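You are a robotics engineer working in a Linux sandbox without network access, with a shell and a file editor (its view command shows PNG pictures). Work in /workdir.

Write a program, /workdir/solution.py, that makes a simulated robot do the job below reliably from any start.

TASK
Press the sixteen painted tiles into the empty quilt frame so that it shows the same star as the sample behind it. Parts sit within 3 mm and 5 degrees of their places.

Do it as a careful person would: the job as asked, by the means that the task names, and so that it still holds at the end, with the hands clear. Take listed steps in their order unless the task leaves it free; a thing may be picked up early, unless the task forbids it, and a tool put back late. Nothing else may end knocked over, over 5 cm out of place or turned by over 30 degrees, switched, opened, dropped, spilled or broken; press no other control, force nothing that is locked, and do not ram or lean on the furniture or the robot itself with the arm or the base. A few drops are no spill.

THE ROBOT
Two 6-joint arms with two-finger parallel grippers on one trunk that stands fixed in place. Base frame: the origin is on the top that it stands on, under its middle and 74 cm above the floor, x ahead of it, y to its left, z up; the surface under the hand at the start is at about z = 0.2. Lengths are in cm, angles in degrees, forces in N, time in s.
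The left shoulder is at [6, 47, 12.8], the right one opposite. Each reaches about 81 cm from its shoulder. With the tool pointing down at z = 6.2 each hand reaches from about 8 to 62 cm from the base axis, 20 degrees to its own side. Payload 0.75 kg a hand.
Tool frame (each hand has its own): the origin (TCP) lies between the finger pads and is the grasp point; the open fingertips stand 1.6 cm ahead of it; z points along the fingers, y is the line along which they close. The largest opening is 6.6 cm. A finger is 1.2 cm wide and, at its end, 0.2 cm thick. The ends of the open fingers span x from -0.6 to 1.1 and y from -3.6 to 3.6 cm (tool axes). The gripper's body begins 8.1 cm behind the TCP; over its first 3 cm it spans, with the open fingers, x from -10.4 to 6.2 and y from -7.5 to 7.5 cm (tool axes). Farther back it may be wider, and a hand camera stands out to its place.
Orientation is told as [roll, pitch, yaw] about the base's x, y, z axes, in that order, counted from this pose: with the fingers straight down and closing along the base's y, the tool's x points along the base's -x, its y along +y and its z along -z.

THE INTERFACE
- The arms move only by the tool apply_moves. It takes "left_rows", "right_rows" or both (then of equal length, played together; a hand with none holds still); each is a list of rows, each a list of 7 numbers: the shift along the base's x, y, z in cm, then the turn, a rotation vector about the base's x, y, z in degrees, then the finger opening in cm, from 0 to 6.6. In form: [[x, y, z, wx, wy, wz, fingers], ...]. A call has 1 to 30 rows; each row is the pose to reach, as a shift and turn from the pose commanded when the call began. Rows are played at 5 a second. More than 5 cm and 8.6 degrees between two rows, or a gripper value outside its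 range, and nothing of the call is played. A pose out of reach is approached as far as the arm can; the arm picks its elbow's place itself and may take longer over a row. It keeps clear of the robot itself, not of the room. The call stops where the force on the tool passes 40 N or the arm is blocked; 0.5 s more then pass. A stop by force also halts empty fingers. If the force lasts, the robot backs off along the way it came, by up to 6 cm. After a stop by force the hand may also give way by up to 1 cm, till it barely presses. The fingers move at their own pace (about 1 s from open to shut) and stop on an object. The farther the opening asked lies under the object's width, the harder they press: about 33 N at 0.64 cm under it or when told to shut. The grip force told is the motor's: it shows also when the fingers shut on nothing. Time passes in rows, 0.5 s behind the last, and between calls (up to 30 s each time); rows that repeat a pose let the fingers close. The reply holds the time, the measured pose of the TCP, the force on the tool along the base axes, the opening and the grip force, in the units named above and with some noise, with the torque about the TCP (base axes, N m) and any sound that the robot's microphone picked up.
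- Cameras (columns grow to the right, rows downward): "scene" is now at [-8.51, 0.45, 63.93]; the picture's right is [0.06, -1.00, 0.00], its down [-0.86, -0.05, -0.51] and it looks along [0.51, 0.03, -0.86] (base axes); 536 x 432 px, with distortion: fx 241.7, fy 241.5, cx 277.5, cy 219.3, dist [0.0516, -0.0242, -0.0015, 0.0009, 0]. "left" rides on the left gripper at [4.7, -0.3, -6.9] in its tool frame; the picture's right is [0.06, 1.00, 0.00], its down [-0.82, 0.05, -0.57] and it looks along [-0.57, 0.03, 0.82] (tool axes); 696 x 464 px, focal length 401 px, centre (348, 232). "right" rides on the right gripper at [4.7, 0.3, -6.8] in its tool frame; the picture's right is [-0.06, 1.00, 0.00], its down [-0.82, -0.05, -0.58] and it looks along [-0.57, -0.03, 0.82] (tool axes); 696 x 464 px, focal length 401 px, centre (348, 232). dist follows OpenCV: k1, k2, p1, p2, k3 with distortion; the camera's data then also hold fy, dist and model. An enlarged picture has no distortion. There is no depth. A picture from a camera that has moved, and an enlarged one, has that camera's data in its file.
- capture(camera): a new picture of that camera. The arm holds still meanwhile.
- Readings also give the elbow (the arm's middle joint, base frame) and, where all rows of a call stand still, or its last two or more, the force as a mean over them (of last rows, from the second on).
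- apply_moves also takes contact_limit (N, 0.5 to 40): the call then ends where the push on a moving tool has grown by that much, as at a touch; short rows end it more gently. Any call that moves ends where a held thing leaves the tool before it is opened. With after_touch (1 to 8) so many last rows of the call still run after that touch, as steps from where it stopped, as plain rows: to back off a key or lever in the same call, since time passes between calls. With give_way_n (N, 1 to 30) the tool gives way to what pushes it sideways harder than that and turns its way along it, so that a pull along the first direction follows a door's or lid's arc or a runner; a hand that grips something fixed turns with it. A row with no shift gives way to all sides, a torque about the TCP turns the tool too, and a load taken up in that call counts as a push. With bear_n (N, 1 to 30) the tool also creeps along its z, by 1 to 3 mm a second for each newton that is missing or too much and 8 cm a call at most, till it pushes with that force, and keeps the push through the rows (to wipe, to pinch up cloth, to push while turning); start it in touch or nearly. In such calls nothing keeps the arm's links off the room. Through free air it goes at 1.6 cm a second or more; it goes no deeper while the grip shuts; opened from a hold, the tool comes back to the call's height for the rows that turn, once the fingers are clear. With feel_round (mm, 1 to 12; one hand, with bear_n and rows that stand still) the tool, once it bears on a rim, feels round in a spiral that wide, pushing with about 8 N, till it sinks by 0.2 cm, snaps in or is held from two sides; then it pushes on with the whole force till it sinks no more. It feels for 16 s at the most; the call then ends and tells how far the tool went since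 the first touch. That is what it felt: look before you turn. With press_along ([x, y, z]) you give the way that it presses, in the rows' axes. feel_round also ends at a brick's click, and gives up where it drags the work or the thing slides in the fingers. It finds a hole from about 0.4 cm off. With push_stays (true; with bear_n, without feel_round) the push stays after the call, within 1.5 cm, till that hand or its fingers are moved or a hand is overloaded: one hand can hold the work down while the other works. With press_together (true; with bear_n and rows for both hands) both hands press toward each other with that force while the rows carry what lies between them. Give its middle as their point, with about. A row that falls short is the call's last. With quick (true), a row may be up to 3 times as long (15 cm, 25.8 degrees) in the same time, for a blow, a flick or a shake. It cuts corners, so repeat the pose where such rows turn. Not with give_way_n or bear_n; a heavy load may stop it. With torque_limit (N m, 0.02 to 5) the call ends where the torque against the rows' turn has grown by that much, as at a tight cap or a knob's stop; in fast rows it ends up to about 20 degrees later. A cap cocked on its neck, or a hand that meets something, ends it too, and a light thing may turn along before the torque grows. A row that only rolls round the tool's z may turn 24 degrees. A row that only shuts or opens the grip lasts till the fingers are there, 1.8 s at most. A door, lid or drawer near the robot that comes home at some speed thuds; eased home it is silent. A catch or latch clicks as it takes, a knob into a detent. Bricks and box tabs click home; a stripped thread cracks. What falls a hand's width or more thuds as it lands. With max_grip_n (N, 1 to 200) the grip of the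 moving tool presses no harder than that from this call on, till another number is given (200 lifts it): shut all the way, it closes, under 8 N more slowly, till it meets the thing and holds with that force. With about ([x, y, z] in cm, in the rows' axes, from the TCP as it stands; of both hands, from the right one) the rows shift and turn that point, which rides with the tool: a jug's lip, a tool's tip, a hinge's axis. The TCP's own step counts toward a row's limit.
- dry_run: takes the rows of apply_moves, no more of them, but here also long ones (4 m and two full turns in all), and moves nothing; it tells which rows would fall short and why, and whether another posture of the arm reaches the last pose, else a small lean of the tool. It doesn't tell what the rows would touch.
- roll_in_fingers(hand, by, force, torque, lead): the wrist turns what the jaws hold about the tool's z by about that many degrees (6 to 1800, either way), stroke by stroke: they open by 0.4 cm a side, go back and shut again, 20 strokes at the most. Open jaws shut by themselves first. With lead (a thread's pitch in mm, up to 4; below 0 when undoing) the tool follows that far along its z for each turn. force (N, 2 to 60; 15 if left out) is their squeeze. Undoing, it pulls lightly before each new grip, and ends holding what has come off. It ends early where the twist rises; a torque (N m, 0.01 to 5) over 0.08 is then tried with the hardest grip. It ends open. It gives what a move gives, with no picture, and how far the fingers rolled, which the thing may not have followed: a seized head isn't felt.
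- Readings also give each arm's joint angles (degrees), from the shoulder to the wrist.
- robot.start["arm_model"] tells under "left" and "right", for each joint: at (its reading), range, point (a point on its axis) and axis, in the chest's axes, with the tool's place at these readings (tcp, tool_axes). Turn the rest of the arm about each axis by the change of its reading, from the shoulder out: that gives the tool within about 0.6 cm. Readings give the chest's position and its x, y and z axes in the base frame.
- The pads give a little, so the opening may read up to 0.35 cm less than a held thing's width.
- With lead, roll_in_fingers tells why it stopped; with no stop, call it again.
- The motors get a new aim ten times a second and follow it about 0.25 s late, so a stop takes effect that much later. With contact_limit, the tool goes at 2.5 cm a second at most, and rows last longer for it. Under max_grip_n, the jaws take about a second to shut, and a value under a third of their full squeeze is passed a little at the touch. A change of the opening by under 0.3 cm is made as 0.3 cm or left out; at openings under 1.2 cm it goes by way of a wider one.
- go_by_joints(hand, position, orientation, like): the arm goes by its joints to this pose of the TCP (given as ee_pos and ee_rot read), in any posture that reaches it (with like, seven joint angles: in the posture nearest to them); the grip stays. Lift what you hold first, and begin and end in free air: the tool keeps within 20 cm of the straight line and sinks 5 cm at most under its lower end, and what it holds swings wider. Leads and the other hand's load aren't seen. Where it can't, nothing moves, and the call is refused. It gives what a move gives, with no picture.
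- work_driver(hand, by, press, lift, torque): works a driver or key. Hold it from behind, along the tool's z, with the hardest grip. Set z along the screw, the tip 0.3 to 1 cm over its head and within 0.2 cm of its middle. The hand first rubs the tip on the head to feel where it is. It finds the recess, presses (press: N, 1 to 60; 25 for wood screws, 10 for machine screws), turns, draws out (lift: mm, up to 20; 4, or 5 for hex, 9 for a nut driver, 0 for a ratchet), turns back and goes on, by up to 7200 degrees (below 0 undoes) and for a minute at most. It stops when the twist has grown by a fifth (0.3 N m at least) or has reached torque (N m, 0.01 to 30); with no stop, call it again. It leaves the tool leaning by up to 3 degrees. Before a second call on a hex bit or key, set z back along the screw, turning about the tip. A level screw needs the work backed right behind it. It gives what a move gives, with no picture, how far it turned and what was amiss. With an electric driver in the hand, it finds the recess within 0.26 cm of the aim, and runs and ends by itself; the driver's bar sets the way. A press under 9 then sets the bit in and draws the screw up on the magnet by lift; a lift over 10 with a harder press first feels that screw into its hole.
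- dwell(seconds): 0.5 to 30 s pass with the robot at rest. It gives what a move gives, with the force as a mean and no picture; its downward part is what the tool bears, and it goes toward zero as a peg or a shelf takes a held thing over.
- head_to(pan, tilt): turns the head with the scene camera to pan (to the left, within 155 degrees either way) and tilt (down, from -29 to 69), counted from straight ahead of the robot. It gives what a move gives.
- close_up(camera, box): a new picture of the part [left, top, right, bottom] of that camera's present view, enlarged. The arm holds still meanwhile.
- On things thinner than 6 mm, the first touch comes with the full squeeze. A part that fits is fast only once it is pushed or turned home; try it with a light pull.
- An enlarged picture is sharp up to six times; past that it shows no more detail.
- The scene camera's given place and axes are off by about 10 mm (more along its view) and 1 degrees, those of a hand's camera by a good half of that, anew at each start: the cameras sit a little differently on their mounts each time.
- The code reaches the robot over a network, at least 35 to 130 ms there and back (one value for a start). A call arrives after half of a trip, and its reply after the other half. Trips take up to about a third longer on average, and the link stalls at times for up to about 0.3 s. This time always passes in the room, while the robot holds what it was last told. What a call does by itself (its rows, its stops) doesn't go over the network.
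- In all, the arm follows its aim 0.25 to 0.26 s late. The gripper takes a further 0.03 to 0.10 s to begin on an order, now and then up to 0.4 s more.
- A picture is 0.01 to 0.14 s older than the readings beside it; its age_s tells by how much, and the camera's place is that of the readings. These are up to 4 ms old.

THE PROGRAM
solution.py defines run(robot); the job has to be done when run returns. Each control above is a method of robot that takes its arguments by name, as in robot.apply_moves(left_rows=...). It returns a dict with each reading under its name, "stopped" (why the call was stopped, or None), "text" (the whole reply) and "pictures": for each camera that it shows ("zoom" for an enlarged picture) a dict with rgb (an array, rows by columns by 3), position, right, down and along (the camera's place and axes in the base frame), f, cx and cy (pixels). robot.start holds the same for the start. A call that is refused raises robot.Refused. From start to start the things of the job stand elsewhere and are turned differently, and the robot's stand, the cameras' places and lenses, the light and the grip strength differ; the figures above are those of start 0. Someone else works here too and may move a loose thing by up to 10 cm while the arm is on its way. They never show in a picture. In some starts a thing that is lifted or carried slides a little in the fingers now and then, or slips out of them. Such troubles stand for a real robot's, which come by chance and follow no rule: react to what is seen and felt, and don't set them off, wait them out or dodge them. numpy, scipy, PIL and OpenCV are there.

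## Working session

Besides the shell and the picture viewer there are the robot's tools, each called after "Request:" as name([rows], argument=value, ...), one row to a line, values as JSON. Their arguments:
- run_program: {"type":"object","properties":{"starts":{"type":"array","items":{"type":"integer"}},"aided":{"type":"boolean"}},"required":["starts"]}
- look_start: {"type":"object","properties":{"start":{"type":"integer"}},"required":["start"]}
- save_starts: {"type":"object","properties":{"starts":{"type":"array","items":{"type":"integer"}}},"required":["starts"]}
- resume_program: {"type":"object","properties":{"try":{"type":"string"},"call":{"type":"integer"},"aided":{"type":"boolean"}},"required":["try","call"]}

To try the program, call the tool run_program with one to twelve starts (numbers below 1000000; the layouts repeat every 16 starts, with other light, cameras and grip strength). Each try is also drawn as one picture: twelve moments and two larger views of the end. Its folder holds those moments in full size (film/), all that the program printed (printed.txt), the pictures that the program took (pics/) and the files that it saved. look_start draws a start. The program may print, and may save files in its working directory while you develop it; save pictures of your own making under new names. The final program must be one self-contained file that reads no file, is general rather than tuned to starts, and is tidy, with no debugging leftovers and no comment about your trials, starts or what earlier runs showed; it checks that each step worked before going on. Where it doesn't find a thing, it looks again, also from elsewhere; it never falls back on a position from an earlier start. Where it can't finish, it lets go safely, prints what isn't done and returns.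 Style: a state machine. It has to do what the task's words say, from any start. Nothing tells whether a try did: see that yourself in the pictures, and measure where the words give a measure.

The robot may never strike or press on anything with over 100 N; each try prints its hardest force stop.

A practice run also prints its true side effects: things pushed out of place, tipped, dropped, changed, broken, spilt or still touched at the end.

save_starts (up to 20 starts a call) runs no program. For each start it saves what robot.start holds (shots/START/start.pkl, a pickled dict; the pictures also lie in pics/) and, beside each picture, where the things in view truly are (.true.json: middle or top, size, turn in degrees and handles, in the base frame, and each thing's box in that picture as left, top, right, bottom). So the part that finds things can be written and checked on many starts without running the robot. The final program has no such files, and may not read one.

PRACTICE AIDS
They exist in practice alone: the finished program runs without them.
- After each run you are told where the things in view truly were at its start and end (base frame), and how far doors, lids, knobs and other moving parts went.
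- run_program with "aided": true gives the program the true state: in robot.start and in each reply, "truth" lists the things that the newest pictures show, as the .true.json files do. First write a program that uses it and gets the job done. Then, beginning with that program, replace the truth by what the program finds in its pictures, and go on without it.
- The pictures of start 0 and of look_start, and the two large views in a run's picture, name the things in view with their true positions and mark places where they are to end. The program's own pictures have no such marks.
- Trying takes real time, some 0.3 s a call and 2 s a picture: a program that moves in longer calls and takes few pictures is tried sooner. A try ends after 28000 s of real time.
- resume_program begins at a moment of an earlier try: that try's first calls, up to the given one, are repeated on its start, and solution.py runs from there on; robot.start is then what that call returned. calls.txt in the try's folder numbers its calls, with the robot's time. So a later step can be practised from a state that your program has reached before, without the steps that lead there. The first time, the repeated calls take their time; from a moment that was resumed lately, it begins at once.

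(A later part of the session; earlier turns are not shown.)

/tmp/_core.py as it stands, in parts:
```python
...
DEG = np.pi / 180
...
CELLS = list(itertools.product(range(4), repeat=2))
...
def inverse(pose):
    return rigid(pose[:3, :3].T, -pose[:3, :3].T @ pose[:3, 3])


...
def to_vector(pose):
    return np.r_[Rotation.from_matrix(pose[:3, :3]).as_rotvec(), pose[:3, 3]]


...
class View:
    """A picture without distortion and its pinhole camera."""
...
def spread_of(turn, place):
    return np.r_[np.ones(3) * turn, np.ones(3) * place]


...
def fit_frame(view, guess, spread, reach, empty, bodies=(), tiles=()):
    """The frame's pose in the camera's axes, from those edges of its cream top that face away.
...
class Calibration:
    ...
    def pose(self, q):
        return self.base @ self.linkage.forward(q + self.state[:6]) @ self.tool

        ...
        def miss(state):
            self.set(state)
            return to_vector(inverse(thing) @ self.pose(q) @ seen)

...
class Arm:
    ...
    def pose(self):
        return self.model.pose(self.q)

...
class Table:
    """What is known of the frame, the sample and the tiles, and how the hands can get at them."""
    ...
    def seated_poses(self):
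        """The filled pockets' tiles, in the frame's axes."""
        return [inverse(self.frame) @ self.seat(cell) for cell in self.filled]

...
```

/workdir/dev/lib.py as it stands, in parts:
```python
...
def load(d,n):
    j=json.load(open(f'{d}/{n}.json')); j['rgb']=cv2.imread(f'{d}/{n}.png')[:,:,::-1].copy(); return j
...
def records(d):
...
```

View /workdir/dev/a.png

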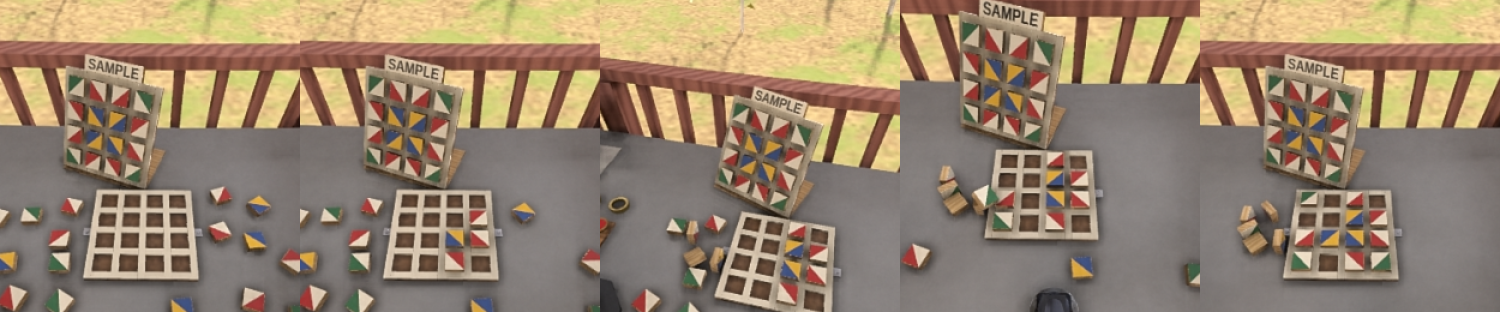

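```bash
cd /workdir; cat > dev/t3.py <<'E'
exec(open('/workdir/dev/lib.py').read())
import re
def surveys(d):
    n=sorted((x[:-4] for x in os.listdir(d+'/pics') if x.endswith('png') and ('zoom' in x or 'scene' in x)),key=lambda x:int(x.split('_')[0]))[1:]
    out=[]
    for x in n:
        if 'scene' in x: out.append([])
        else: out[-1].append(x)
    return out
if __name__=='__main__':
  for d in ('runs/016_start19','runs/016_start17','runs/016_start26'):
    R=records(d); frame=R[-1]['frame']; T=Table(); T.frame=frame; T.pattern=R[-1]['pattern']
    calls=[int(c) for c in re.findall(r'SURVEY t=\d+ call=(\d+)',open(d+'/trace.txt').read())]
    first=None; print(d)
    for k,(names,call) in enumerate(zip(surveys(d),calls)):
        v=View(load(d+'/pics',names[0])); nxt=[r for r in R if r['call']>call]; T.filled=(nxt[0] if nxt else R[-1])['filled']
        if first is None: first=np.eye(4)
        cam=v.pose@first
        fit=fit_frame(v,inverse(cam)@frame,spread_of(1.5*DEG,1.5),1.0,CELLS,tiles=T.seated_poses())
        if k==0: first=inverse(v.pose)@frame@inverse(fit.pose)
        if k%3==0 or k>len(calls)-4: print(' ',names[0],len(T.filled),round(fit.support,2),fit.count,to_vector(inverse(frame)@cam@fit.pose)/U,v.pose[:3,2])
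  P=[]
  for d in glob.glob('runs/01[56]*'):
    cells=[r for r in records(d) if r['state']=='release' and r['kind']=='sight_tile']
    for m in re.finditer(r'PRESS t=\d+ call=(\d+)\n(?:.*miss.*\n)*\s+press (\S+) \[.*, (\S+)\]',open(d+'/trace.txt').read()):
        r=[c for c in cells if c['call']==int(m[1])]
        if r: P.append((np.hypot(r[0]['target'][0,3]-6,abs(r[0]['target'][1,3]-(47 if r[0]['arm']=='left' else -47))),float(m[2]),float(m[3])))
  P=np.array(P)
  for lo in range(30,70,5):
    m=(P[:,0]>=lo)&(P[:,0]<lo+5)
    if m.any(): print(lo,m.sum(),'height',np.percentile(P[m,1],[0,50,100]),'force',np.percentile(P[m,2],[0,50,100]))
E
python3 dev/t3.py
```

```text
runs/016_start19
  006_zoom 0 1.0 659 [-0.78 -0.06 -0.    0.   -0.   -0.57] [ 0.58  0.   -0.82]
  143_zoom 1 1.0 645 [-0.02 -0.02  0.01 -0.    0.01  0.01] [ 0.57  0.   -0.82]
  248_zoom 2 0.97 603 [-0.   -0.03  0.01  0.03 -0.03 -0.02] [ 0.47  0.   -0.88]
  581_zoom 11 0.96 485 [-0.13 -0.18  0.02 -0.01 -0.02 -0.03] [ 0.47  0.   -0.88]
  673_zoom 12 0.94 446 [-0.05 -0.15  0.02 -0.02  0.01 -0.  ] [ 0.57 -0.   -0.82]
  715_zoom 12 0.91 382 [ 0.02 -0.13  0.02  0.25  0.1   0.02] [ 0.63  0.13 -0.77]
  738_zoom 12 0.91 349 [-0.09 -0.12  0.   -0.38  0.01  0.04] [ 0.63 -0.13 -0.77]
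  774_zoom 13 0.88 421 [ 0.09 -0.24  0.01 -0.06  0.01  0.  ] [ 0.57  0.   -0.82]
runs/016_start17
  006_zoom 0 0.68 451 [ 0.93 -0.3   0.03 -2.7  -0.01  3.82] [ 0.57  0.   -0.82]
  152_zoom 1 0.64 414 [-0.12 -0.1  -0.   -0.4   0.4   0.15] [ 0.63  0.13 -0.77]
  348_zoom 5 0.59 373 [-0.31 -0.19  0.01 -0.16  0.01  0.02] [ 0.57  0.   -0.82]
  536_zoom 9 0.59 324 [ 0.4  -0.48 -0.04 -0.03 -0.02 -0.02] [ 0.57  0.   -0.82]
  688_zoom 12 0.51 263 [-0.41 -0.6  -0.01 -0.12  0.02  0.03] [ 0.57  0.   -0.82]
  816_zoom 14 0.47 229 [-0.26 -0.56 -0.   -0.21  0.01 -0.18] [ 0.47  0.   -0.88]
  823_zoom 14 0.49 185 [-0.21 -0.48 -0.   -0.42  0.4   0.15] [ 0.63  0.13 -0.77]
  845_zoom 13 0.49 212 [-0.01 -0.51 -0.03  0.2  -0.46  0.1 ] [ 0.63 -0.13 -0.77]
runs/016_start26
  006_zoom 0 1.0 659 [-0.73  0.75  0.    0.   -0.   -0.09] [ 0.57 -0.   -0.82]
  237_zoom 4 0.95 548 [ 0.02 -0.01 -0.01 -0.01  0.    0.  ] [ 0.57 -0.   -0.82]
  335_zoom 5 0.98 531 [-0.01  0.01 -0.04 -0.02 -0.01  0.  ] [ 0.57 -0.   -0.82]
  457_zoom 7 0.92 465 [-0.08 -0.   -0.01  0.01 -0.06  0.09] [ 0.47 -0.   -0.88]
  583_zoom 9 0.92 452 [ 0.09 -0.06 -0.   -0.04 -0.01  0.02] [ 0.57  0.   -0.82]
  945_zoom 13 0.84 337 [ 0.11 -0.11 -0.03 -0.08  0.    0.05] [ 0.57 -0.   -0.82]
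  1007_zoom 13 0.92 310 [ 0.11 -0.17 -0.   -0.05  0.2  -0.03] [ 0.63 -0.13 -0.77]
  1055_zoom 13 0.95 381 [ 0.08 -0.13 -0.03 -0.07 -0.09 -0.07] [ 0.63  0.13 -0.77]
  1062_zoom 13 0.92 304 [ 0.19 -0.08 -0.01 -0.05  0.2  -0.01] [ 0.63 -0.13 -0.77]
  1069_zoom 13 0.87 362 [ 0.08 -0.12 -0.01 -0.07  0.01  0.03] [ 0.57 -0.   -0.82]
30 2 height [0.   0.01 0.02] force [33.5  34.25 35.  ]
35 15 height [-0.01  0.02  0.07] force [21.4 29.2 35.6]
40 40 height [0.   0.03 0.1 ] force [20.3 24.1 28.5]
45 69 height [-0.02  0.04  0.11] force [17.3 20.8 26.1]
50 73 height [-0.02  0.04  0.1 ] force [14.4 18.7 22.6]
55 48 height [-0.03  0.05  0.17] force [10.8  16.85 19.9 ]
60 12 height [0.01 0.1  0.16] force [12.4  14.65 15.5 ]
```

```bash
cd /workdir; ls; wc -l src/*.py dev/*.py; cat dev/build.sh; cat src/a_geometry.py src/b_edges.py
```

```text
__pycache__
dev
pics
runs
shots
solution.py
src
start0
   118 src/a_geometry.py
   142 src/b_edges.py
    96 src/c_models.py
   254 src/d_tiles.py
   236 src/e_arm.py
   229 src/f_table.py
   470 src/z_run.py
    25 dev/cal1.py
    33 dev/cal2.py
    17 dev/cal3.py
    20 dev/col.py
    15 dev/drops.py
    16 dev/exp_dry.py
    26 dev/exp_fric.py
    90 dev/exp_ins.py
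    92 dev/exp_ins2.py
   100 dev/exp_ins3.py
   109 dev/exp_ins4.py
    15 dev/exp_survey.py
    11 dev/fr1.py
    15 dev/fr2.py
     6 dev/fr3.py
    16 dev/fr4.py
     9 dev/fr5.py
    60 dev/geo.py
    17 dev/kin.py
    30 dev/lib.py
    19 dev/mont.py
     8 dev/pics.py
    13 dev/q1.py
    11 dev/q2.py
    11 dev/q3.py
    11 dev/s1.py
     6 dev/s2.py
    19 dev/s3.py
    27 dev/surv.py
    31 dev/t1.py
    15 dev/t2.py
    31 dev/t3.py
    36 dev/tips.py
    45 dev/tips2.py
    51 dev/tips3.py
    76 dev/trace.py
    37 dev/v1.py
    37 dev/v2.py
  2751 total
#!/bin/bash
cd /workdir; cat src/[a-z]_*.py $1 > solution.py; python3 -m py_compile solution.py
"""Press sixteen painted tiles into the quilt frame so that it shows the star of the sample.

The scene camera reads the sample and finds the frame and the tiles. The hand cameras then measure
each tile and each pocket relative to the fingers, because the arms' own readings are too coarse.
Lengths are in cm and angles in radians unless a name says otherwise; poses are 4 x 4 matrices.
"""
import itertools
from collections import Counter
from dataclasses import dataclass, field
from enum import Enum, auto

import cv2
import numpy as np
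from scipy.ndimage import gaussian_filter1d
from scipy.optimize import linear_sum_assignment
from scipy.spatial.transform import Rotation

DEG = np.pi / 180
TILE, THICK = 4.6, 1.9
PITCH, POCKET, DEPTH = 6.4, 4.7, 0.66
FRAME_SIDE = 5 * PITCH - POCKET
FRAME_TOP = 1.55
CELLS = list(itertools.product(range(4), repeat=2))
SIDES = np.array([[1.0, 0, 0], [0, 1, 0], [-1, 0, 0], [0, -1, 0]])
UP = np.array([0.0, 0, 1])
TOOL_DOWN = np.diag([-1.0, 1, -1])


# ---------------------------------------------------------------- geometry

def rot_x(a):
    c, s = np.cos(a), np.sin(a)
    return np.array([[1, 0, 0], [0, c, -s], [0, s, c]])


def rot_y(a):
    c, s = np.cos(a), np.sin(a)
    return np.array([[c, 0, s], [0, 1, 0], [-s, 0, c]])


def rot_z(a):
    c, s = np.cos(a), np.sin(a)
    return np.array([[c, -s, 0], [s, c, 0], [0, 0, 1]])


def rigid(turn=np.eye(3), place=(0, 0, 0)):
    pose = np.eye(4)
    pose[:3, :3], pose[:3, 3] = turn, place
    return pose


def shift(x=0.0, y=0.0, z=0.0):
    return rigid(place=(x, y, z))


def inverse(pose):
    return rigid(pose[:3, :3].T, -pose[:3, :3].T @ pose[:3, 3])


def apply(pose, points):
    return np.asarray(points) @ pose[:3, :3].T + pose[:3, 3]


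def from_vector(vector):
    """The pose for a rotation vector followed by a shift."""
    return rigid(cv2.Rodrigues(np.array(vector[:3], float))[0], vector[3:6])


def to_vector(pose):
    return np.r_[Rotation.from_matrix(pose[:3, :3]).as_rotvec(), pose[:3, 3]]


def wrap(angle):
    return (angle + np.pi) % (2 * np.pi) - np.pi


def unit(vectors):
    return vectors / (np.linalg.norm(vectors, axis=-1, keepdims=True) + 1e-12)


def heading(pose):
    return np.arctan2(pose[1, 0], pose[0, 0])


def slope(pose):
    """The angle between a pose's z axis and the vertical."""
    return np.arccos(np.clip(pose[2, 2], -1, 1))


def apart(one, other):
    """The distance and the angle between two poses."""
    step = to_vector(inverse(one) @ other)
    return np.linalg.norm(step[3:]), np.linalg.norm(step[:3])


def box_points(low, high, counts):
    return np.array(list(itertools.product(*map(np.linspace, low, high, counts))))


def box_gap(points, low, high):
    """How near points come to a box; below zero if one lies inside."""
    beyond = np.maximum(np.subtract(low, points), np.subtract(points, high))
    return (np.linalg.norm(np.maximum(beyond, 0), axis=1) + np.minimum(beyond.max(1), 0)).min()


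def cell_centre(cell):
    """A pocket's middle in the frame's axes; rows count from the far side, columns from the left."""
    return np.array([(1.5 - cell[0]) * PITCH, (1.5 - cell[1]) * PITCH, 0.0])


def tile_corners():
    """The corners of a tile in its own axes, whose origin is the middle of its painted face.

    The corner (+x, +y) is the tip of the red, green or blue half."""
    return np.array([[x * TILE / 2, y * TILE / 2, z] for z in (0, -THICK)
                     for x, y in ((1, 1), (-1, 1), (-1, -1), (1, -1))])


# ---------------------------------------------------------------- pictures and edge fitting

class View:
    """A picture without distortion and its pinhole camera."""

    def __init__(self, picture):
        self.rgb = np.asarray(picture["rgb"], np.float32)
        axes = np.array([picture["right"], picture["down"], picture["along"]], float).T
        self.pose = rigid(Rotation.from_matrix(axes).as_matrix(), picture["position"])
        self.focal = float(picture["f"])
        self.centre = np.array([picture["cx"], picture["cy"]], float) - 0.5

    def project(self, points):
        """The pixels of points given in the camera's axes."""
        return points[..., :2] / np.maximum(points[..., 2:], 0.3) * self.focal + self.centre

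    def rays(self, pixels):
        flat = (np.asarray(pixels, float) - self.centre) / self.focal
        return np.concatenate([flat, np.ones_like(flat[..., :1])], axis=-1)

    def contains(self, pixels, margin=0):
        size = np.array(self.rgb.shape[1::-1])
        return ((pixels >= margin) & (pixels <= size - 1 - margin)).all(axis=-1)

    def sample(self, pixels, image=None):
        image = self.rgb if image is None else image
        flat = np.asarray(pixels, np.float32).reshape(-1, 2)
        grid = np.resize(flat, (len(flat) // 1024 + 1, 1024, 2))
        values = cv2.remap(image, grid, None, cv2.INTER_LINEAR, borderMode=cv2.BORDER_REPLICATE)
        return values.reshape(-1, *image.shape[2:])[:len(flat)].reshape(*pixels.shape[:-1], *image.shape[2:])

    def mask(self, bodies, grow=0):
        """The pixels hidden by convex bodies, each given by its corners in the camera's axes."""
        mask = np.zeros(self.rgb.shape[:2], np.uint8)
        for corners in bodies:
            if corners[:, 2].max() > 1:
                pixels = np.clip(self.project(corners), -8000, 8000).round().astype(np.int32)
                cv2.fillConvexPoly(mask, cv2.convexHull(pixels), 1)
        return cv2.dilate(mask, np.ones((2 * grow + 1,) * 2, np.uint8)) if grow else mask


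@dataclass
class Edges:
    """Points on a model's edges, with each edge's direction and the way off the face it bounds."""
    points: np.ndarray
    along: np.ndarray
    outward: np.ndarray

    @staticmethod
    def of(segments, spacing):
        """Edges from (start, end, outward) triples."""
        rows = []
        for start, end, outward in segments:
            start, end = np.array(start, float), np.array(end, float)
            count = max(2, round(np.linalg.norm(end - start) / spacing))
            rows += [(start + (end - start) * (i + 0.5) / count, end - start, outward) for i in range(count)]
        points, along, outward = (np.array(column, float) for column in zip(*rows))
        return Edges(points, unit(along), unit(outward))

    def __getitem__(self, chosen):
        return Edges(self.points[chosen], self.along[chosen], self.outward[chosen])

    def __len__(self):
        return len(self.points)

    def in_picture(self, view, pose):
        """Each point's pixel, its outward normal in the picture and the pixels per cm that way."""
        pixels = view.project(apply(pose, self.points))
        along = unit(view.project(apply(pose, self.points + 0.01 * self.along)) - pixels)
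        normals = along[:, ::-1] * (-1, 1)
        scale = ((view.project(apply(pose, self.points + 0.01 * self.outward)) - pixels) * normals).sum(1) * 100
        return pixels, normals * np.sign(scale)[:, None], np.abs(scale)


def profiles(view, pixels, normals, reach):
    """The colours across edges, at half-pixel steps from -reach to reach."""
    steps = np.arange(-np.ceil(reach) - 3, np.ceil(reach) + 3.01, 0.5)
    line = pixels[:, None] + normals[:, None] * steps[None, :, None]
    along = (normals[:, ::-1] * (-1, 1))[:, None]
    return steps, sum(view.sample(line + k * along) for k in (-1.2, 0, 1.2)) / 3, line


def peaks(steps, strength, allowed):
    """The sub-pixel place and height of each row's highest allowed peak (height 0 if it has none)."""
    inner = strength[:, 1:-1]
    is_peak = (inner >= strength[:, :-2]) & (inner > strength[:, 2:]) & (allowed[:, 1:-1] > 0)
    best = np.where(is_peak, inner * allowed[:, 1:-1], -1).argmax(1)
    rows = np.arange(len(best))
    before, at, after = (strength[rows, best + k] for k in range(3))
    fraction = np.clip(0.5 * (before - after) / np.minimum(before - 2 * at + after, -1e-6), -1, 1)
    return steps[best + 1] + 0.5 * fraction, np.where(is_peak[rows, best], at, 0)


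def find_steps(view, pixels, normals, reach, hidden=None, sign=-1):
    """Where the brightness falls (or, with sign 1, rises) outward near the given pixels."""
    steps, colours, line = profiles(view, pixels, normals, reach.max())
    strength = sign * 2 * gaussian_filter1d(colours.mean(2), 1.6, axis=1, order=1)
    allowed = (np.abs(steps) <= reach[:, None]) & view.contains(line, 3)
    if hidden is not None:
        allowed &= view.sample(line, hidden) == 0
    offsets, heights = peaks(steps, strength, allowed * (1 - 0.4 * np.abs(steps) / (reach[:, None] + 1)))
    return offsets, heights > 3.5


def solve_pose(view, pose, points, targets, normals, noise, prior, spread, slack=None):
    """The pose that puts model points on their found edges, with outliers weighted down.

    The pose is drawn toward a prior pose by its spread (six numbers, in the model's axes). Each
    column of slack is a way in which the edges may be seen amiss together, in pixels.
    Returns the pose, the points' misses in pixels and the pose's covariance."""
    def misses():
        return ((view.project(apply(pose, points)) - targets) * normals).sum(1) + slack @ taken

    slack = np.zeros((len(points), 0)) if slack is None else slack
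    taken = np.zeros(slack.shape[1])
    stiffness = np.r_[spread ** -2.0, np.ones(len(taken))]
    for _ in range(6):
        seen, missed = apply(pose, points), misses()
        by_point = np.c_[normals, -(normals * seen[:, :2]).sum(1) / seen[:, 2]] * view.focal / seen[:, 2:]
        by_point = by_point @ pose[:3, :3]
        jacobian = np.c_[np.cross(points, by_point), by_point, slack]
        weights = 1 / (1 + (missed / noise) ** 2) ** 2 / (2 * noise) ** 2
        information = jacobian.T @ (jacobian * weights[:, None]) + np.diag(stiffness)
        pull = jacobian.T @ (weights * missed) + np.r_[to_vector(inverse(prior) @ pose), taken] * stiffness
        step = -np.linalg.solve(information, pull)
        pose, taken = pose @ from_vector(step[:6]), taken + step[6:]
    return pose, misses(), np.linalg.inv(information)[:6, :6]


def spread_of(turn, place):
    return np.r_[np.ones(3) * turn, np.ones(3) * place]


@dataclass
class Fit:
    """A model's pose in a camera's axes, the share of its edges that were found, and the covariance."""
    pose: np.ndarray
    support: float
    count: int = 0
    covariance: np.ndarray = field(default_factory=lambda: np.eye(6))
```

```bash
cd /workdir; cat src/c_models.py src/d_tiles.py
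```

```text
# ---------------------------------------------------------------- fingers, frame and tiles in a picture

TIP_Z, TIP_FAR, TIP_NEAR, TIP_THICK = 1.64, -0.175, 0.82, 0.2
FLARE_FAR, FLARE_NEAR, FLARE_OUT = 0.174, 0.251, 0.265


def finger_section(side, opening, back):
    """The four corners of a finger's cross-section at a distance back from its tip (tool axes)."""
    inner, outer = opening / 2, opening / 2 + TIP_THICK + FLARE_OUT * back
    return np.array([[x, side * y, TIP_Z - back] for y in (inner, outer)
                     for x in (TIP_FAR - FLARE_FAR * back, TIP_NEAR + FLARE_NEAR * back)])


def finger_bodies(tool, opening):
    """Both fingers as convex bodies, in the axes in which the tool's pose is given."""
    return [apply(tool, np.r_[finger_section(side, opening, 0), finger_section(side, opening, 6.5),
                              finger_section(side, opening, 6.5) + (0.6, side * 0.6, 0)]) for side in (-1, 1)]


def finger_edges(opening):
    """The outline of both fingertips as the hand's camera sees it."""
    segments = []
    for side in (-1, 1):
        tip, low, high = (finger_section(side, opening, back) for back in (0, 0.25, 2.2))
        segments += [(tip[0] + (0.12, 0, 0), tip[1] - (0.12, 0, 0), (0, 0, 1)),
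                     (low[0], high[0], (-1, 0, 0)), (low[3], high[3], (1, 0, 0))]
    return Edges.of(segments, 0.07)


def fit_fingers(view, guess, opening):
    """The tool's pose in its own camera's axes, from the dark outline of the open fingers."""
    edges = finger_edges(opening)
    lightness = np.log(view.rgb.max(2) + 10)
    dark = np.median(lightness[view.mask(finger_bodies(guess, opening)) > 0])
    clear = np.clip((lightness - dark - 0.45) / 0.3, 0, 1).astype(np.float32)
    across, deep = np.arange(-1.3, 1.31, 0.1), np.arange(-2.4, 2.41, 0.15)
    shifts = np.array(list(itertools.product(across, across, deep)))
    _, normals, _ = edges[::3].in_picture(view, guess)
    pixels = view.project(apply(guess, edges.points[::3]) + shifts[:, None])
    scores = (view.sample(pixels + 4 * normals, clear) - view.sample(pixels - 4 * normals, clear)).mean(1)
    pose = rigid(place=shifts[scores.argmax()]) @ guess
    for reach in (7, 5, 3, 2):
        pixels, normals, _ = edges.in_picture(view, pose)
        offsets, found = find_steps(view, pixels, normals, np.full(len(edges), reach), sign=1)
        targets = pixels + normals * offsets[:, None]
        pose, misses, covariance = solve_pose(view, pose, edges.points[found], targets[found], normals[found],
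                                              reach / 2, guess, spread_of(0.3 * DEG, 0.7))
    good = int((np.abs(misses) < 1).sum())
    return Fit(pose, good / len(edges), good, covariance)


def square_edges(centre, side, outward_sign, spacing):
    """The edges of a level square, short of its corners."""
    segments = []
    for normal in SIDES:
        middle, along = centre + normal * side / 2, np.cross(UP, normal) * (side / 2 - 0.3)
        segments.append((middle - along, middle + along, normal * outward_sign))
    return Edges.of(segments, spacing)


def join_edges(parts):
    return Edges(*(np.concatenate([getattr(part, name) for part in parts])
                   for name in ("points", "along", "outward")))


RIM_EDGES = square_edges(np.zeros(3), FRAME_SIDE, 1, 0.3)
POCKET_EDGES = {cell: square_edges(cell_centre(cell), POCKET, -1, 0.3) for cell in CELLS}


def fit_frame(view, guess, spread, reach, empty, bodies=(), tiles=()):
    """The frame's pose in the camera's axes, from those edges of its cream top that face away.

    reach is how far off (cm) the guess may be. bodies (camera's axes) and tiles (poses in the
    frame's axes) hide parts of it; of the pockets only the empty ones count."""
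    model = join_edges([RIM_EDGES] + [POCKET_EDGES[cell] for cell in empty])
    pose, result = guess, Fit(guess, 0.0)
    for stage in [r for r in (2.2, 1.2, 0.6, 0.3) if r < reach * 1.5] + [0.15, 0.08]:
        hidden = view.mask(list(bodies) + [apply(pose @ tile, tile_corners()[:4]) for tile in tiles], 4)
        eye = inverse(pose)[:3, 3]
        edges = model[(((eye - model.points) * model.outward).sum(1) < 0) & (apply(pose, model.points)[:, 2] > 3)]
        pixels, _, _ = edges.in_picture(view, pose)
        edges = edges[view.contains(pixels, 6) & (view.sample(pixels, hidden) == 0)]
        if len(edges) < 12:
            return Fit(guess, 0.0)
        pixels, normals, scale = edges.in_picture(view, pose)
        reaches = np.clip(stage * scale, 2, 70)
        offsets, found = find_steps(view, pixels, normals, reaches, hidden)
        targets = pixels + normals * offsets[:, None]
        noise = np.maximum(reaches[found] / 3, 0.6) if stage > 0.1 else np.full(found.sum(), 0.6)
        pose, misses, covariance = solve_pose(view, pose, edges.points[found], targets[found], normals[found],
                                              noise, guess, spread)
        good = int((np.abs(misses) < 1).sum())
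        result = Fit(pose, good / len(edges), good, covariance)
    return result


COLOURS = ("red", "green", "blue")
PAINT = 4.465


def log_colours(rgb):
    """log(R/G), log(B/G) and log brightness, which keep paints apart under any light."""
    logs = np.log(np.maximum(rgb, 0) + 4)
    return np.stack([logs[..., 0] - logs[..., 1], logs[..., 2] - logs[..., 1], logs.max(-1)], -1)


def is_colour(rgb, name):
    red, blue, light = np.moveaxis(log_colours(rgb), -1, 0)
    lit = light > np.log(38)
    if name == "red":
        return lit & (red > 0.7) & (blue > -0.33)
    if name == "green":
        return lit & (red < -0.23) & (blue < -0.12) & (blue > -0.6)
    if name == "blue":
        return lit & (blue - red > 0.38) & (red < -0.03) & (blue > 0.15)
    if name == "yellow":
        return lit & (blue < -0.68) & (red > 0.05) & (red < 0.44)
    if name == "wood":
        return lit & (blue < -0.33) & (blue > -0.8) & (red > 0.1) & (red < 0.42)
    return (light > np.log(85)) & (red > -0.12) & (red < 0.2) & (blue > -0.3) & (blue < 0.06)


def partner(colour):
    return "yellow" if colour == "blue" else "cream"


TILE_EDGES = join_edges([square_edges(np.zeros(3), PAINT, 1, 0.16),
                         Edges.of([((-1.9, 1.9, 0), (1.9, -1.9, 0), (-1, -1, 0))], 0.2)])
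ON_COLOUR = TILE_EDGES.points[:, :2].sum(1) > -0.01
# Blur shifts the seen edges of light and dark paint unequally, which must not pass for a tilt.
TILE_SLACK = 0.12 * np.array([(x * x - y * y, 2 * x * y) for x, y, _ in TILE_EDGES.outward])
HALF_POINTS = np.array([[x, y, 0] for x in np.linspace(-1.2, 1.9, 9) for y in np.linspace(-1.2, 1.9, 9)
                        if x + y > 0.6])


def paint_share(view, pose, colour, hidden=None):
    """How much of what can be seen of a tile's two halves has the right paint, and their colours."""
    shares, paints = [], []
    for name, points in ((colour, HALF_POINTS), (partner(colour), -HALF_POINTS)):
        pixels = view.project(apply(pose, points))
        pixels = pixels[view.contains(pixels)]
        if hidden is not None and len(pixels):
            pixels = pixels[view.sample(pixels, hidden) == 0]
        seen = view.sample(pixels) if len(pixels) > 3 else np.zeros((1, 3))
        right = is_colour(seen, name)
        shares.append(right.mean())
        paints.append(np.percentile(seen[right], 60, axis=0) if right.any() else None)
    return min(shares), paints


def find_paint_ends(view, pixels, normals, reach, paints, hidden):
    """Where each given paint ends outward near the given pixels."""
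    steps, colours, line = profiles(view, pixels, normals, reach.max() + 2)
    strength = 2 * np.linalg.norm(gaussian_filter1d(colours, 1.5, axis=1, order=1), axis=2)
    unlike = (log_colours(colours) - log_colours(paints)[:, None]) / (0.2, 0.17, 0.35)
    alike = np.exp(-0.5 * (unlike ** 2).sum(2))
    inside = np.minimum(np.roll(alike, 5, axis=1), np.roll(alike, 8, axis=1))
    outside = np.minimum(np.roll(alike, -3, axis=1), np.roll(alike, -6, axis=1))
    allowed = (np.abs(steps) <= reach[:, None]) & view.contains(line, 3) & (inside > 0.12)
    if hidden is not None:
        allowed &= view.sample(line, hidden) == 0
    offsets, heights = peaks(steps, strength, allowed * (inside + 0.3) * (1.1 - outside))
    return offsets, heights > 6


def fit_tile(view, guess, spread, reach, colour, hidden=None):
    """A tile's pose in the camera's axes, from the outline and the diagonal of its painted face."""
    pose, result = guess, Fit(guess, 0.0)
    for stage in [r for r in (1.2, 0.7, 0.35) if r < reach * 1.5] + [0.15, 0.07]:
        _, paints = paint_share(view, pose, colour, hidden)
        pixels, normals, scale = TILE_EDGES.in_picture(view, pose)
        shown = view.contains(pixels, 6)
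        if hidden is not None:
            shown &= view.sample(pixels - 3 * normals, hidden) == 0
        if paints[0] is None or paints[1] is None or shown.sum() < 30:
            return Fit(guess, 0.0)
        pixels, normals, reaches = pixels[shown], normals[shown], np.clip(stage * scale[shown], 1.8, 60)
        offsets, found = find_paint_ends(view, pixels, normals, reaches,
                                         np.where(ON_COLOUR[shown, None], *paints), hidden)
        targets = pixels + normals * offsets[:, None]
        noise = np.maximum(reaches[found] / 2.5, 0.7) if stage > 0.1 else np.full(found.sum(), 0.7)
        used = np.flatnonzero(shown)[found]
        pose, misses, covariance = solve_pose(view, pose, TILE_EDGES.points[used], targets[found], normals[found],
                                              noise, guess, spread, TILE_SLACK[used] * scale[used, None])
        good = int((np.abs(misses) < 1).sum())
        result = Fit(pose, good / max(shown.sum(), 70), good, covariance)
    result.support *= min(1.0, paint_share(view, pose, colour, hidden)[0] / 0.8)
    return result


def coloured_triangles(view, least_area=60):
    """The red, green and blue triangles of a picture as (colour, three corner pixels)."""
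    smooth = cv2.GaussianBlur(view.rgb, (0, 0), 0.9)
    triangles = []
    for colour in COLOURS:
        mask = cv2.morphologyEx(is_colour(smooth, colour).astype(np.uint8), cv2.MORPH_OPEN, np.ones((2, 2), np.uint8))
        for outline in cv2.findContours(mask, cv2.RETR_EXTERNAL, cv2.CHAIN_APPROX_NONE)[0]:
            area = cv2.contourArea(outline)
            if area < least_area or not view.contains(outline[:, 0], 1).all():
                continue
            enclosed, corners = cv2.minEnclosingTriangle(cv2.convexHull(outline).astype(np.float32))
            if area > 0.74 * enclosed:
                triangles.append((colour, corners[:, 0].astype(float)))
    return triangles


def on_level(view, camera, pixels, height):
    """Where the rays through pixels meet a level plane."""
    rays = view.rays(pixels) @ camera[:3, :3].T
    return camera[:3, 3] + rays * ((height - camera[2, 3]) / np.minimum(rays[..., 2:], -1e-3))


def tile_on_level(view, camera, corners, height):
    """The pose of a level tile whose coloured half has these corner pixels, and that half's size."""
    points = on_level(view, camera, corners, height)
    opposite = np.linalg.norm(np.roll(points, 1, 0) - np.roll(points, 2, 0), axis=1)
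    tip, one, other = np.roll(points, -opposite.argmax(), 0)
    middle, diagonal = (one + other) / 2, unit(one - other)
    toward = np.cross(UP, diagonal) * np.sign(np.cross(UP, diagonal) @ (tip - middle))
    size = np.sqrt(abs(np.cross(one - tip, other - tip)[2]))
    return rigid(rot_z(np.arctan2(toward[1], toward[0]) - 45 * DEG), middle), size


@dataclass(eq=False)
class Tile:
    """A tile and its pose in the base frame."""
    colour: str
    pose: np.ndarray
    support: float = 1.0

    @property
    def place(self):
        return self.pose[:3, 3]


def find_tiles(view, camera):
    """The face-up tiles in a distant picture, each fitted as lying on the table."""
    tiles = []
    for colour, corners in coloured_triangles(view):
        pose, size = tile_on_level(view, camera, corners, THICK)
        if 0.6 < size / PAINT < 1.4:
            spread = np.array([1 * DEG, 1 * DEG, 8 * DEG, 0.5, 0.5, 0.1])
            fits = [fit_tile(view, inverse(camera) @ pose, spread * (lean, lean, 1, 1, 1, 1), 0.7, colour)
                    for lean in (1, 15)]
            fit = fits[1] if fits[1].support > fits[0].support + 0.2 else fits[0]
            if fit.support > 0.45:
                tiles.append(Tile(colour, camera @ fit.pose, fit.support))
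    return tiles


def find_near_tiles(view, camera, hidden, expected):
    """The tiles in a hand's picture, however they lie; one expected tile is also sought directly."""
    guesses = [(expected.colour, expected.pose, reach) for reach in (0.35, 1.2)]
    for colour, corners in coloured_triangles(view, 1500):
        size = tile_on_level(view, camera, corners, THICK)[1]
        height = camera[2, 3] - (camera[2, 3] - THICK) * PAINT / max(size, 1)
        guesses.append((colour, tile_on_level(view, camera, corners, height)[0], 0.7))
    tiles = []
    for colour, pose, reach in guesses:
        for lean in (2 * DEG, 15 * DEG):
            spread = np.array([lean, lean, 8 * DEG, 1, 1, 0.8])
            fit = fit_tile(view, inverse(camera) @ pose, spread, reach, colour, hidden)
            if fit.support > 0.5:
                tiles.append(Tile(colour, camera @ fit.pose, fit.support))
            if fit.support > 0.75:
                break
    return distinct(tiles)


def distinct(tiles):
    """The best sighting of each tile."""
    kept = []
    for tile in sorted(tiles, key=lambda tile: -tile.support):
        if all(np.linalg.norm(tile.place - other.place) > 2 for other in kept):
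            kept.append(tile)
    return kept


def search_frame(view, camera):
    """A first guess at the frame's pose in the base frame, by matching its grid to a plan view."""
    step = 0.3
    xs, ys = np.arange(5, 70, step), np.arange(-40, 40, step)
    plan = np.stack([*np.meshgrid(xs, ys, indexing="ij"), np.full((len(xs), len(ys)), FRAME_TOP)], -1)
    plan = view.sample(view.project(apply(inverse(camera), plan)), view.rgb[..., 1].copy())
    axis = np.arange(-52, 53) * step
    grid = np.stack(np.meshgrid(axis, axis, indexing="ij"), -1)
    best = (0.0, None)
    for turn in np.arange(-44, 45, 2) * DEG:
        local = grid @ rot_z(turn)[:2, :2]
        on_wall = (np.abs((local + PITCH / 2) % PITCH - PITCH / 2) < (PITCH - POCKET) / 2).any(-1)
        pattern = on_wall & (np.abs(local) < FRAME_SIDE / 2).all(-1)
        _, score, _, (j, i) = cv2.minMaxLoc(cv2.matchTemplate(plan, pattern.astype(np.float32), cv2.TM_CCOEFF_NORMED))
        if score > best[0]:
            best = (score, rigid(rot_z(turn), (xs[i + 52], ys[j + 52], FRAME_TOP)))
    return best[1] if best[0] > 0.35 else None


def sample_lattice(centres, seed, legs):
    """The picture-to-lattice homography grown from one tile, and the lattice places of its members."""
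    to_lattice = np.linalg.inv(np.r_[np.c_[legs * PITCH / TILE, seed], [[0, 0, 1]]])
    for radius in (1.3, 2.3, 3.3, 3.3):
        places = cv2.perspectiveTransform(centres[None], to_lattice)[0]
        members = (np.abs(places - places.round()).max(1) < 0.28) & (np.abs(places).max(1) < radius)
        if members.sum() < 6:
            return None, np.zeros((0, 2))
        to_lattice = cv2.findHomography(centres[members], places[members].round())[0]
        if to_lattice is None:
            return None, np.zeros((0, 2))
    return to_lattice, places[members].round()


def read_sample(view, camera, frame):
    """The sample's pattern as {cell: (colour, turn)} and its board's pose, or None if unreadable."""
    halves = []
    for _, corners in coloured_triangles(view):
        local = apply(inverse(frame), on_level(view, camera, corners.mean(0), THICK))
        if local[0] > FRAME_SIDE / 2:
            opposite = np.linalg.norm(np.roll(corners, 1, 0) - np.roll(corners, 2, 0), axis=1)
            tip, one, other = np.roll(corners, -opposite.argmax(), 0)
            across, down = sorted((one - tip, other - tip), key=lambda leg: abs(unit(leg)[1]))
            halves.append(((one + other) / 2, np.c_[across * np.sign(across[0]), down * np.sign(down[1])] * 1.04))
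    centres = np.array([centre for centre, _ in halves])
    lattices = [sample_lattice(centres, *half) for half in halves]
    lattices = [(h, places) for h, places in lattices if len(places) >= 12 and (np.ptp(places, axis=0) == 3).all()]
    if not lattices:
        return None
    to_lattice, places = max(lattices, key=lambda lattice: len(lattice[1]))

    def pixels_of(points):
        lattice = places.min(0) + 1.5 - points[:, 1::-1] / PITCH
        return cv2.perspectiveTransform(lattice[None], np.linalg.inv(to_lattice))[0]

    pattern = {}
    for cell in CELLS:
        readings = []
        for turn in np.arange(4) * 90 * DEG:
            half = (HALF_POINTS + HALF_POINTS.mean(0)) / 2 @ rot_z(turn).T
            one, other = (view.sample(pixels_of(cell_centre(cell) + sign * half)) for sign in (1, -1))
            readings += [(min(is_colour(one, colour).mean(), is_colour(other, partner(colour)).mean()), colour, turn)
                         for colour in COLOURS]
        runner_up, best = sorted(readings)[-2:]
        if best[0] < 0.65 or best[0] - runner_up[0] < 0.15:
            return None
        pattern[cell] = best[1:]
    points = np.array([cell_centre(cell) for cell in CELLS])
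    _, turn, place = cv2.solvePnP(points, view.rays(pixels_of(points))[:, :2].copy(), np.eye(3), None,
                                  flags=cv2.SOLVEPNP_IPPE)
    return pattern, camera @ from_vector(np.r_[turn.ravel(), place.ravel()])
```

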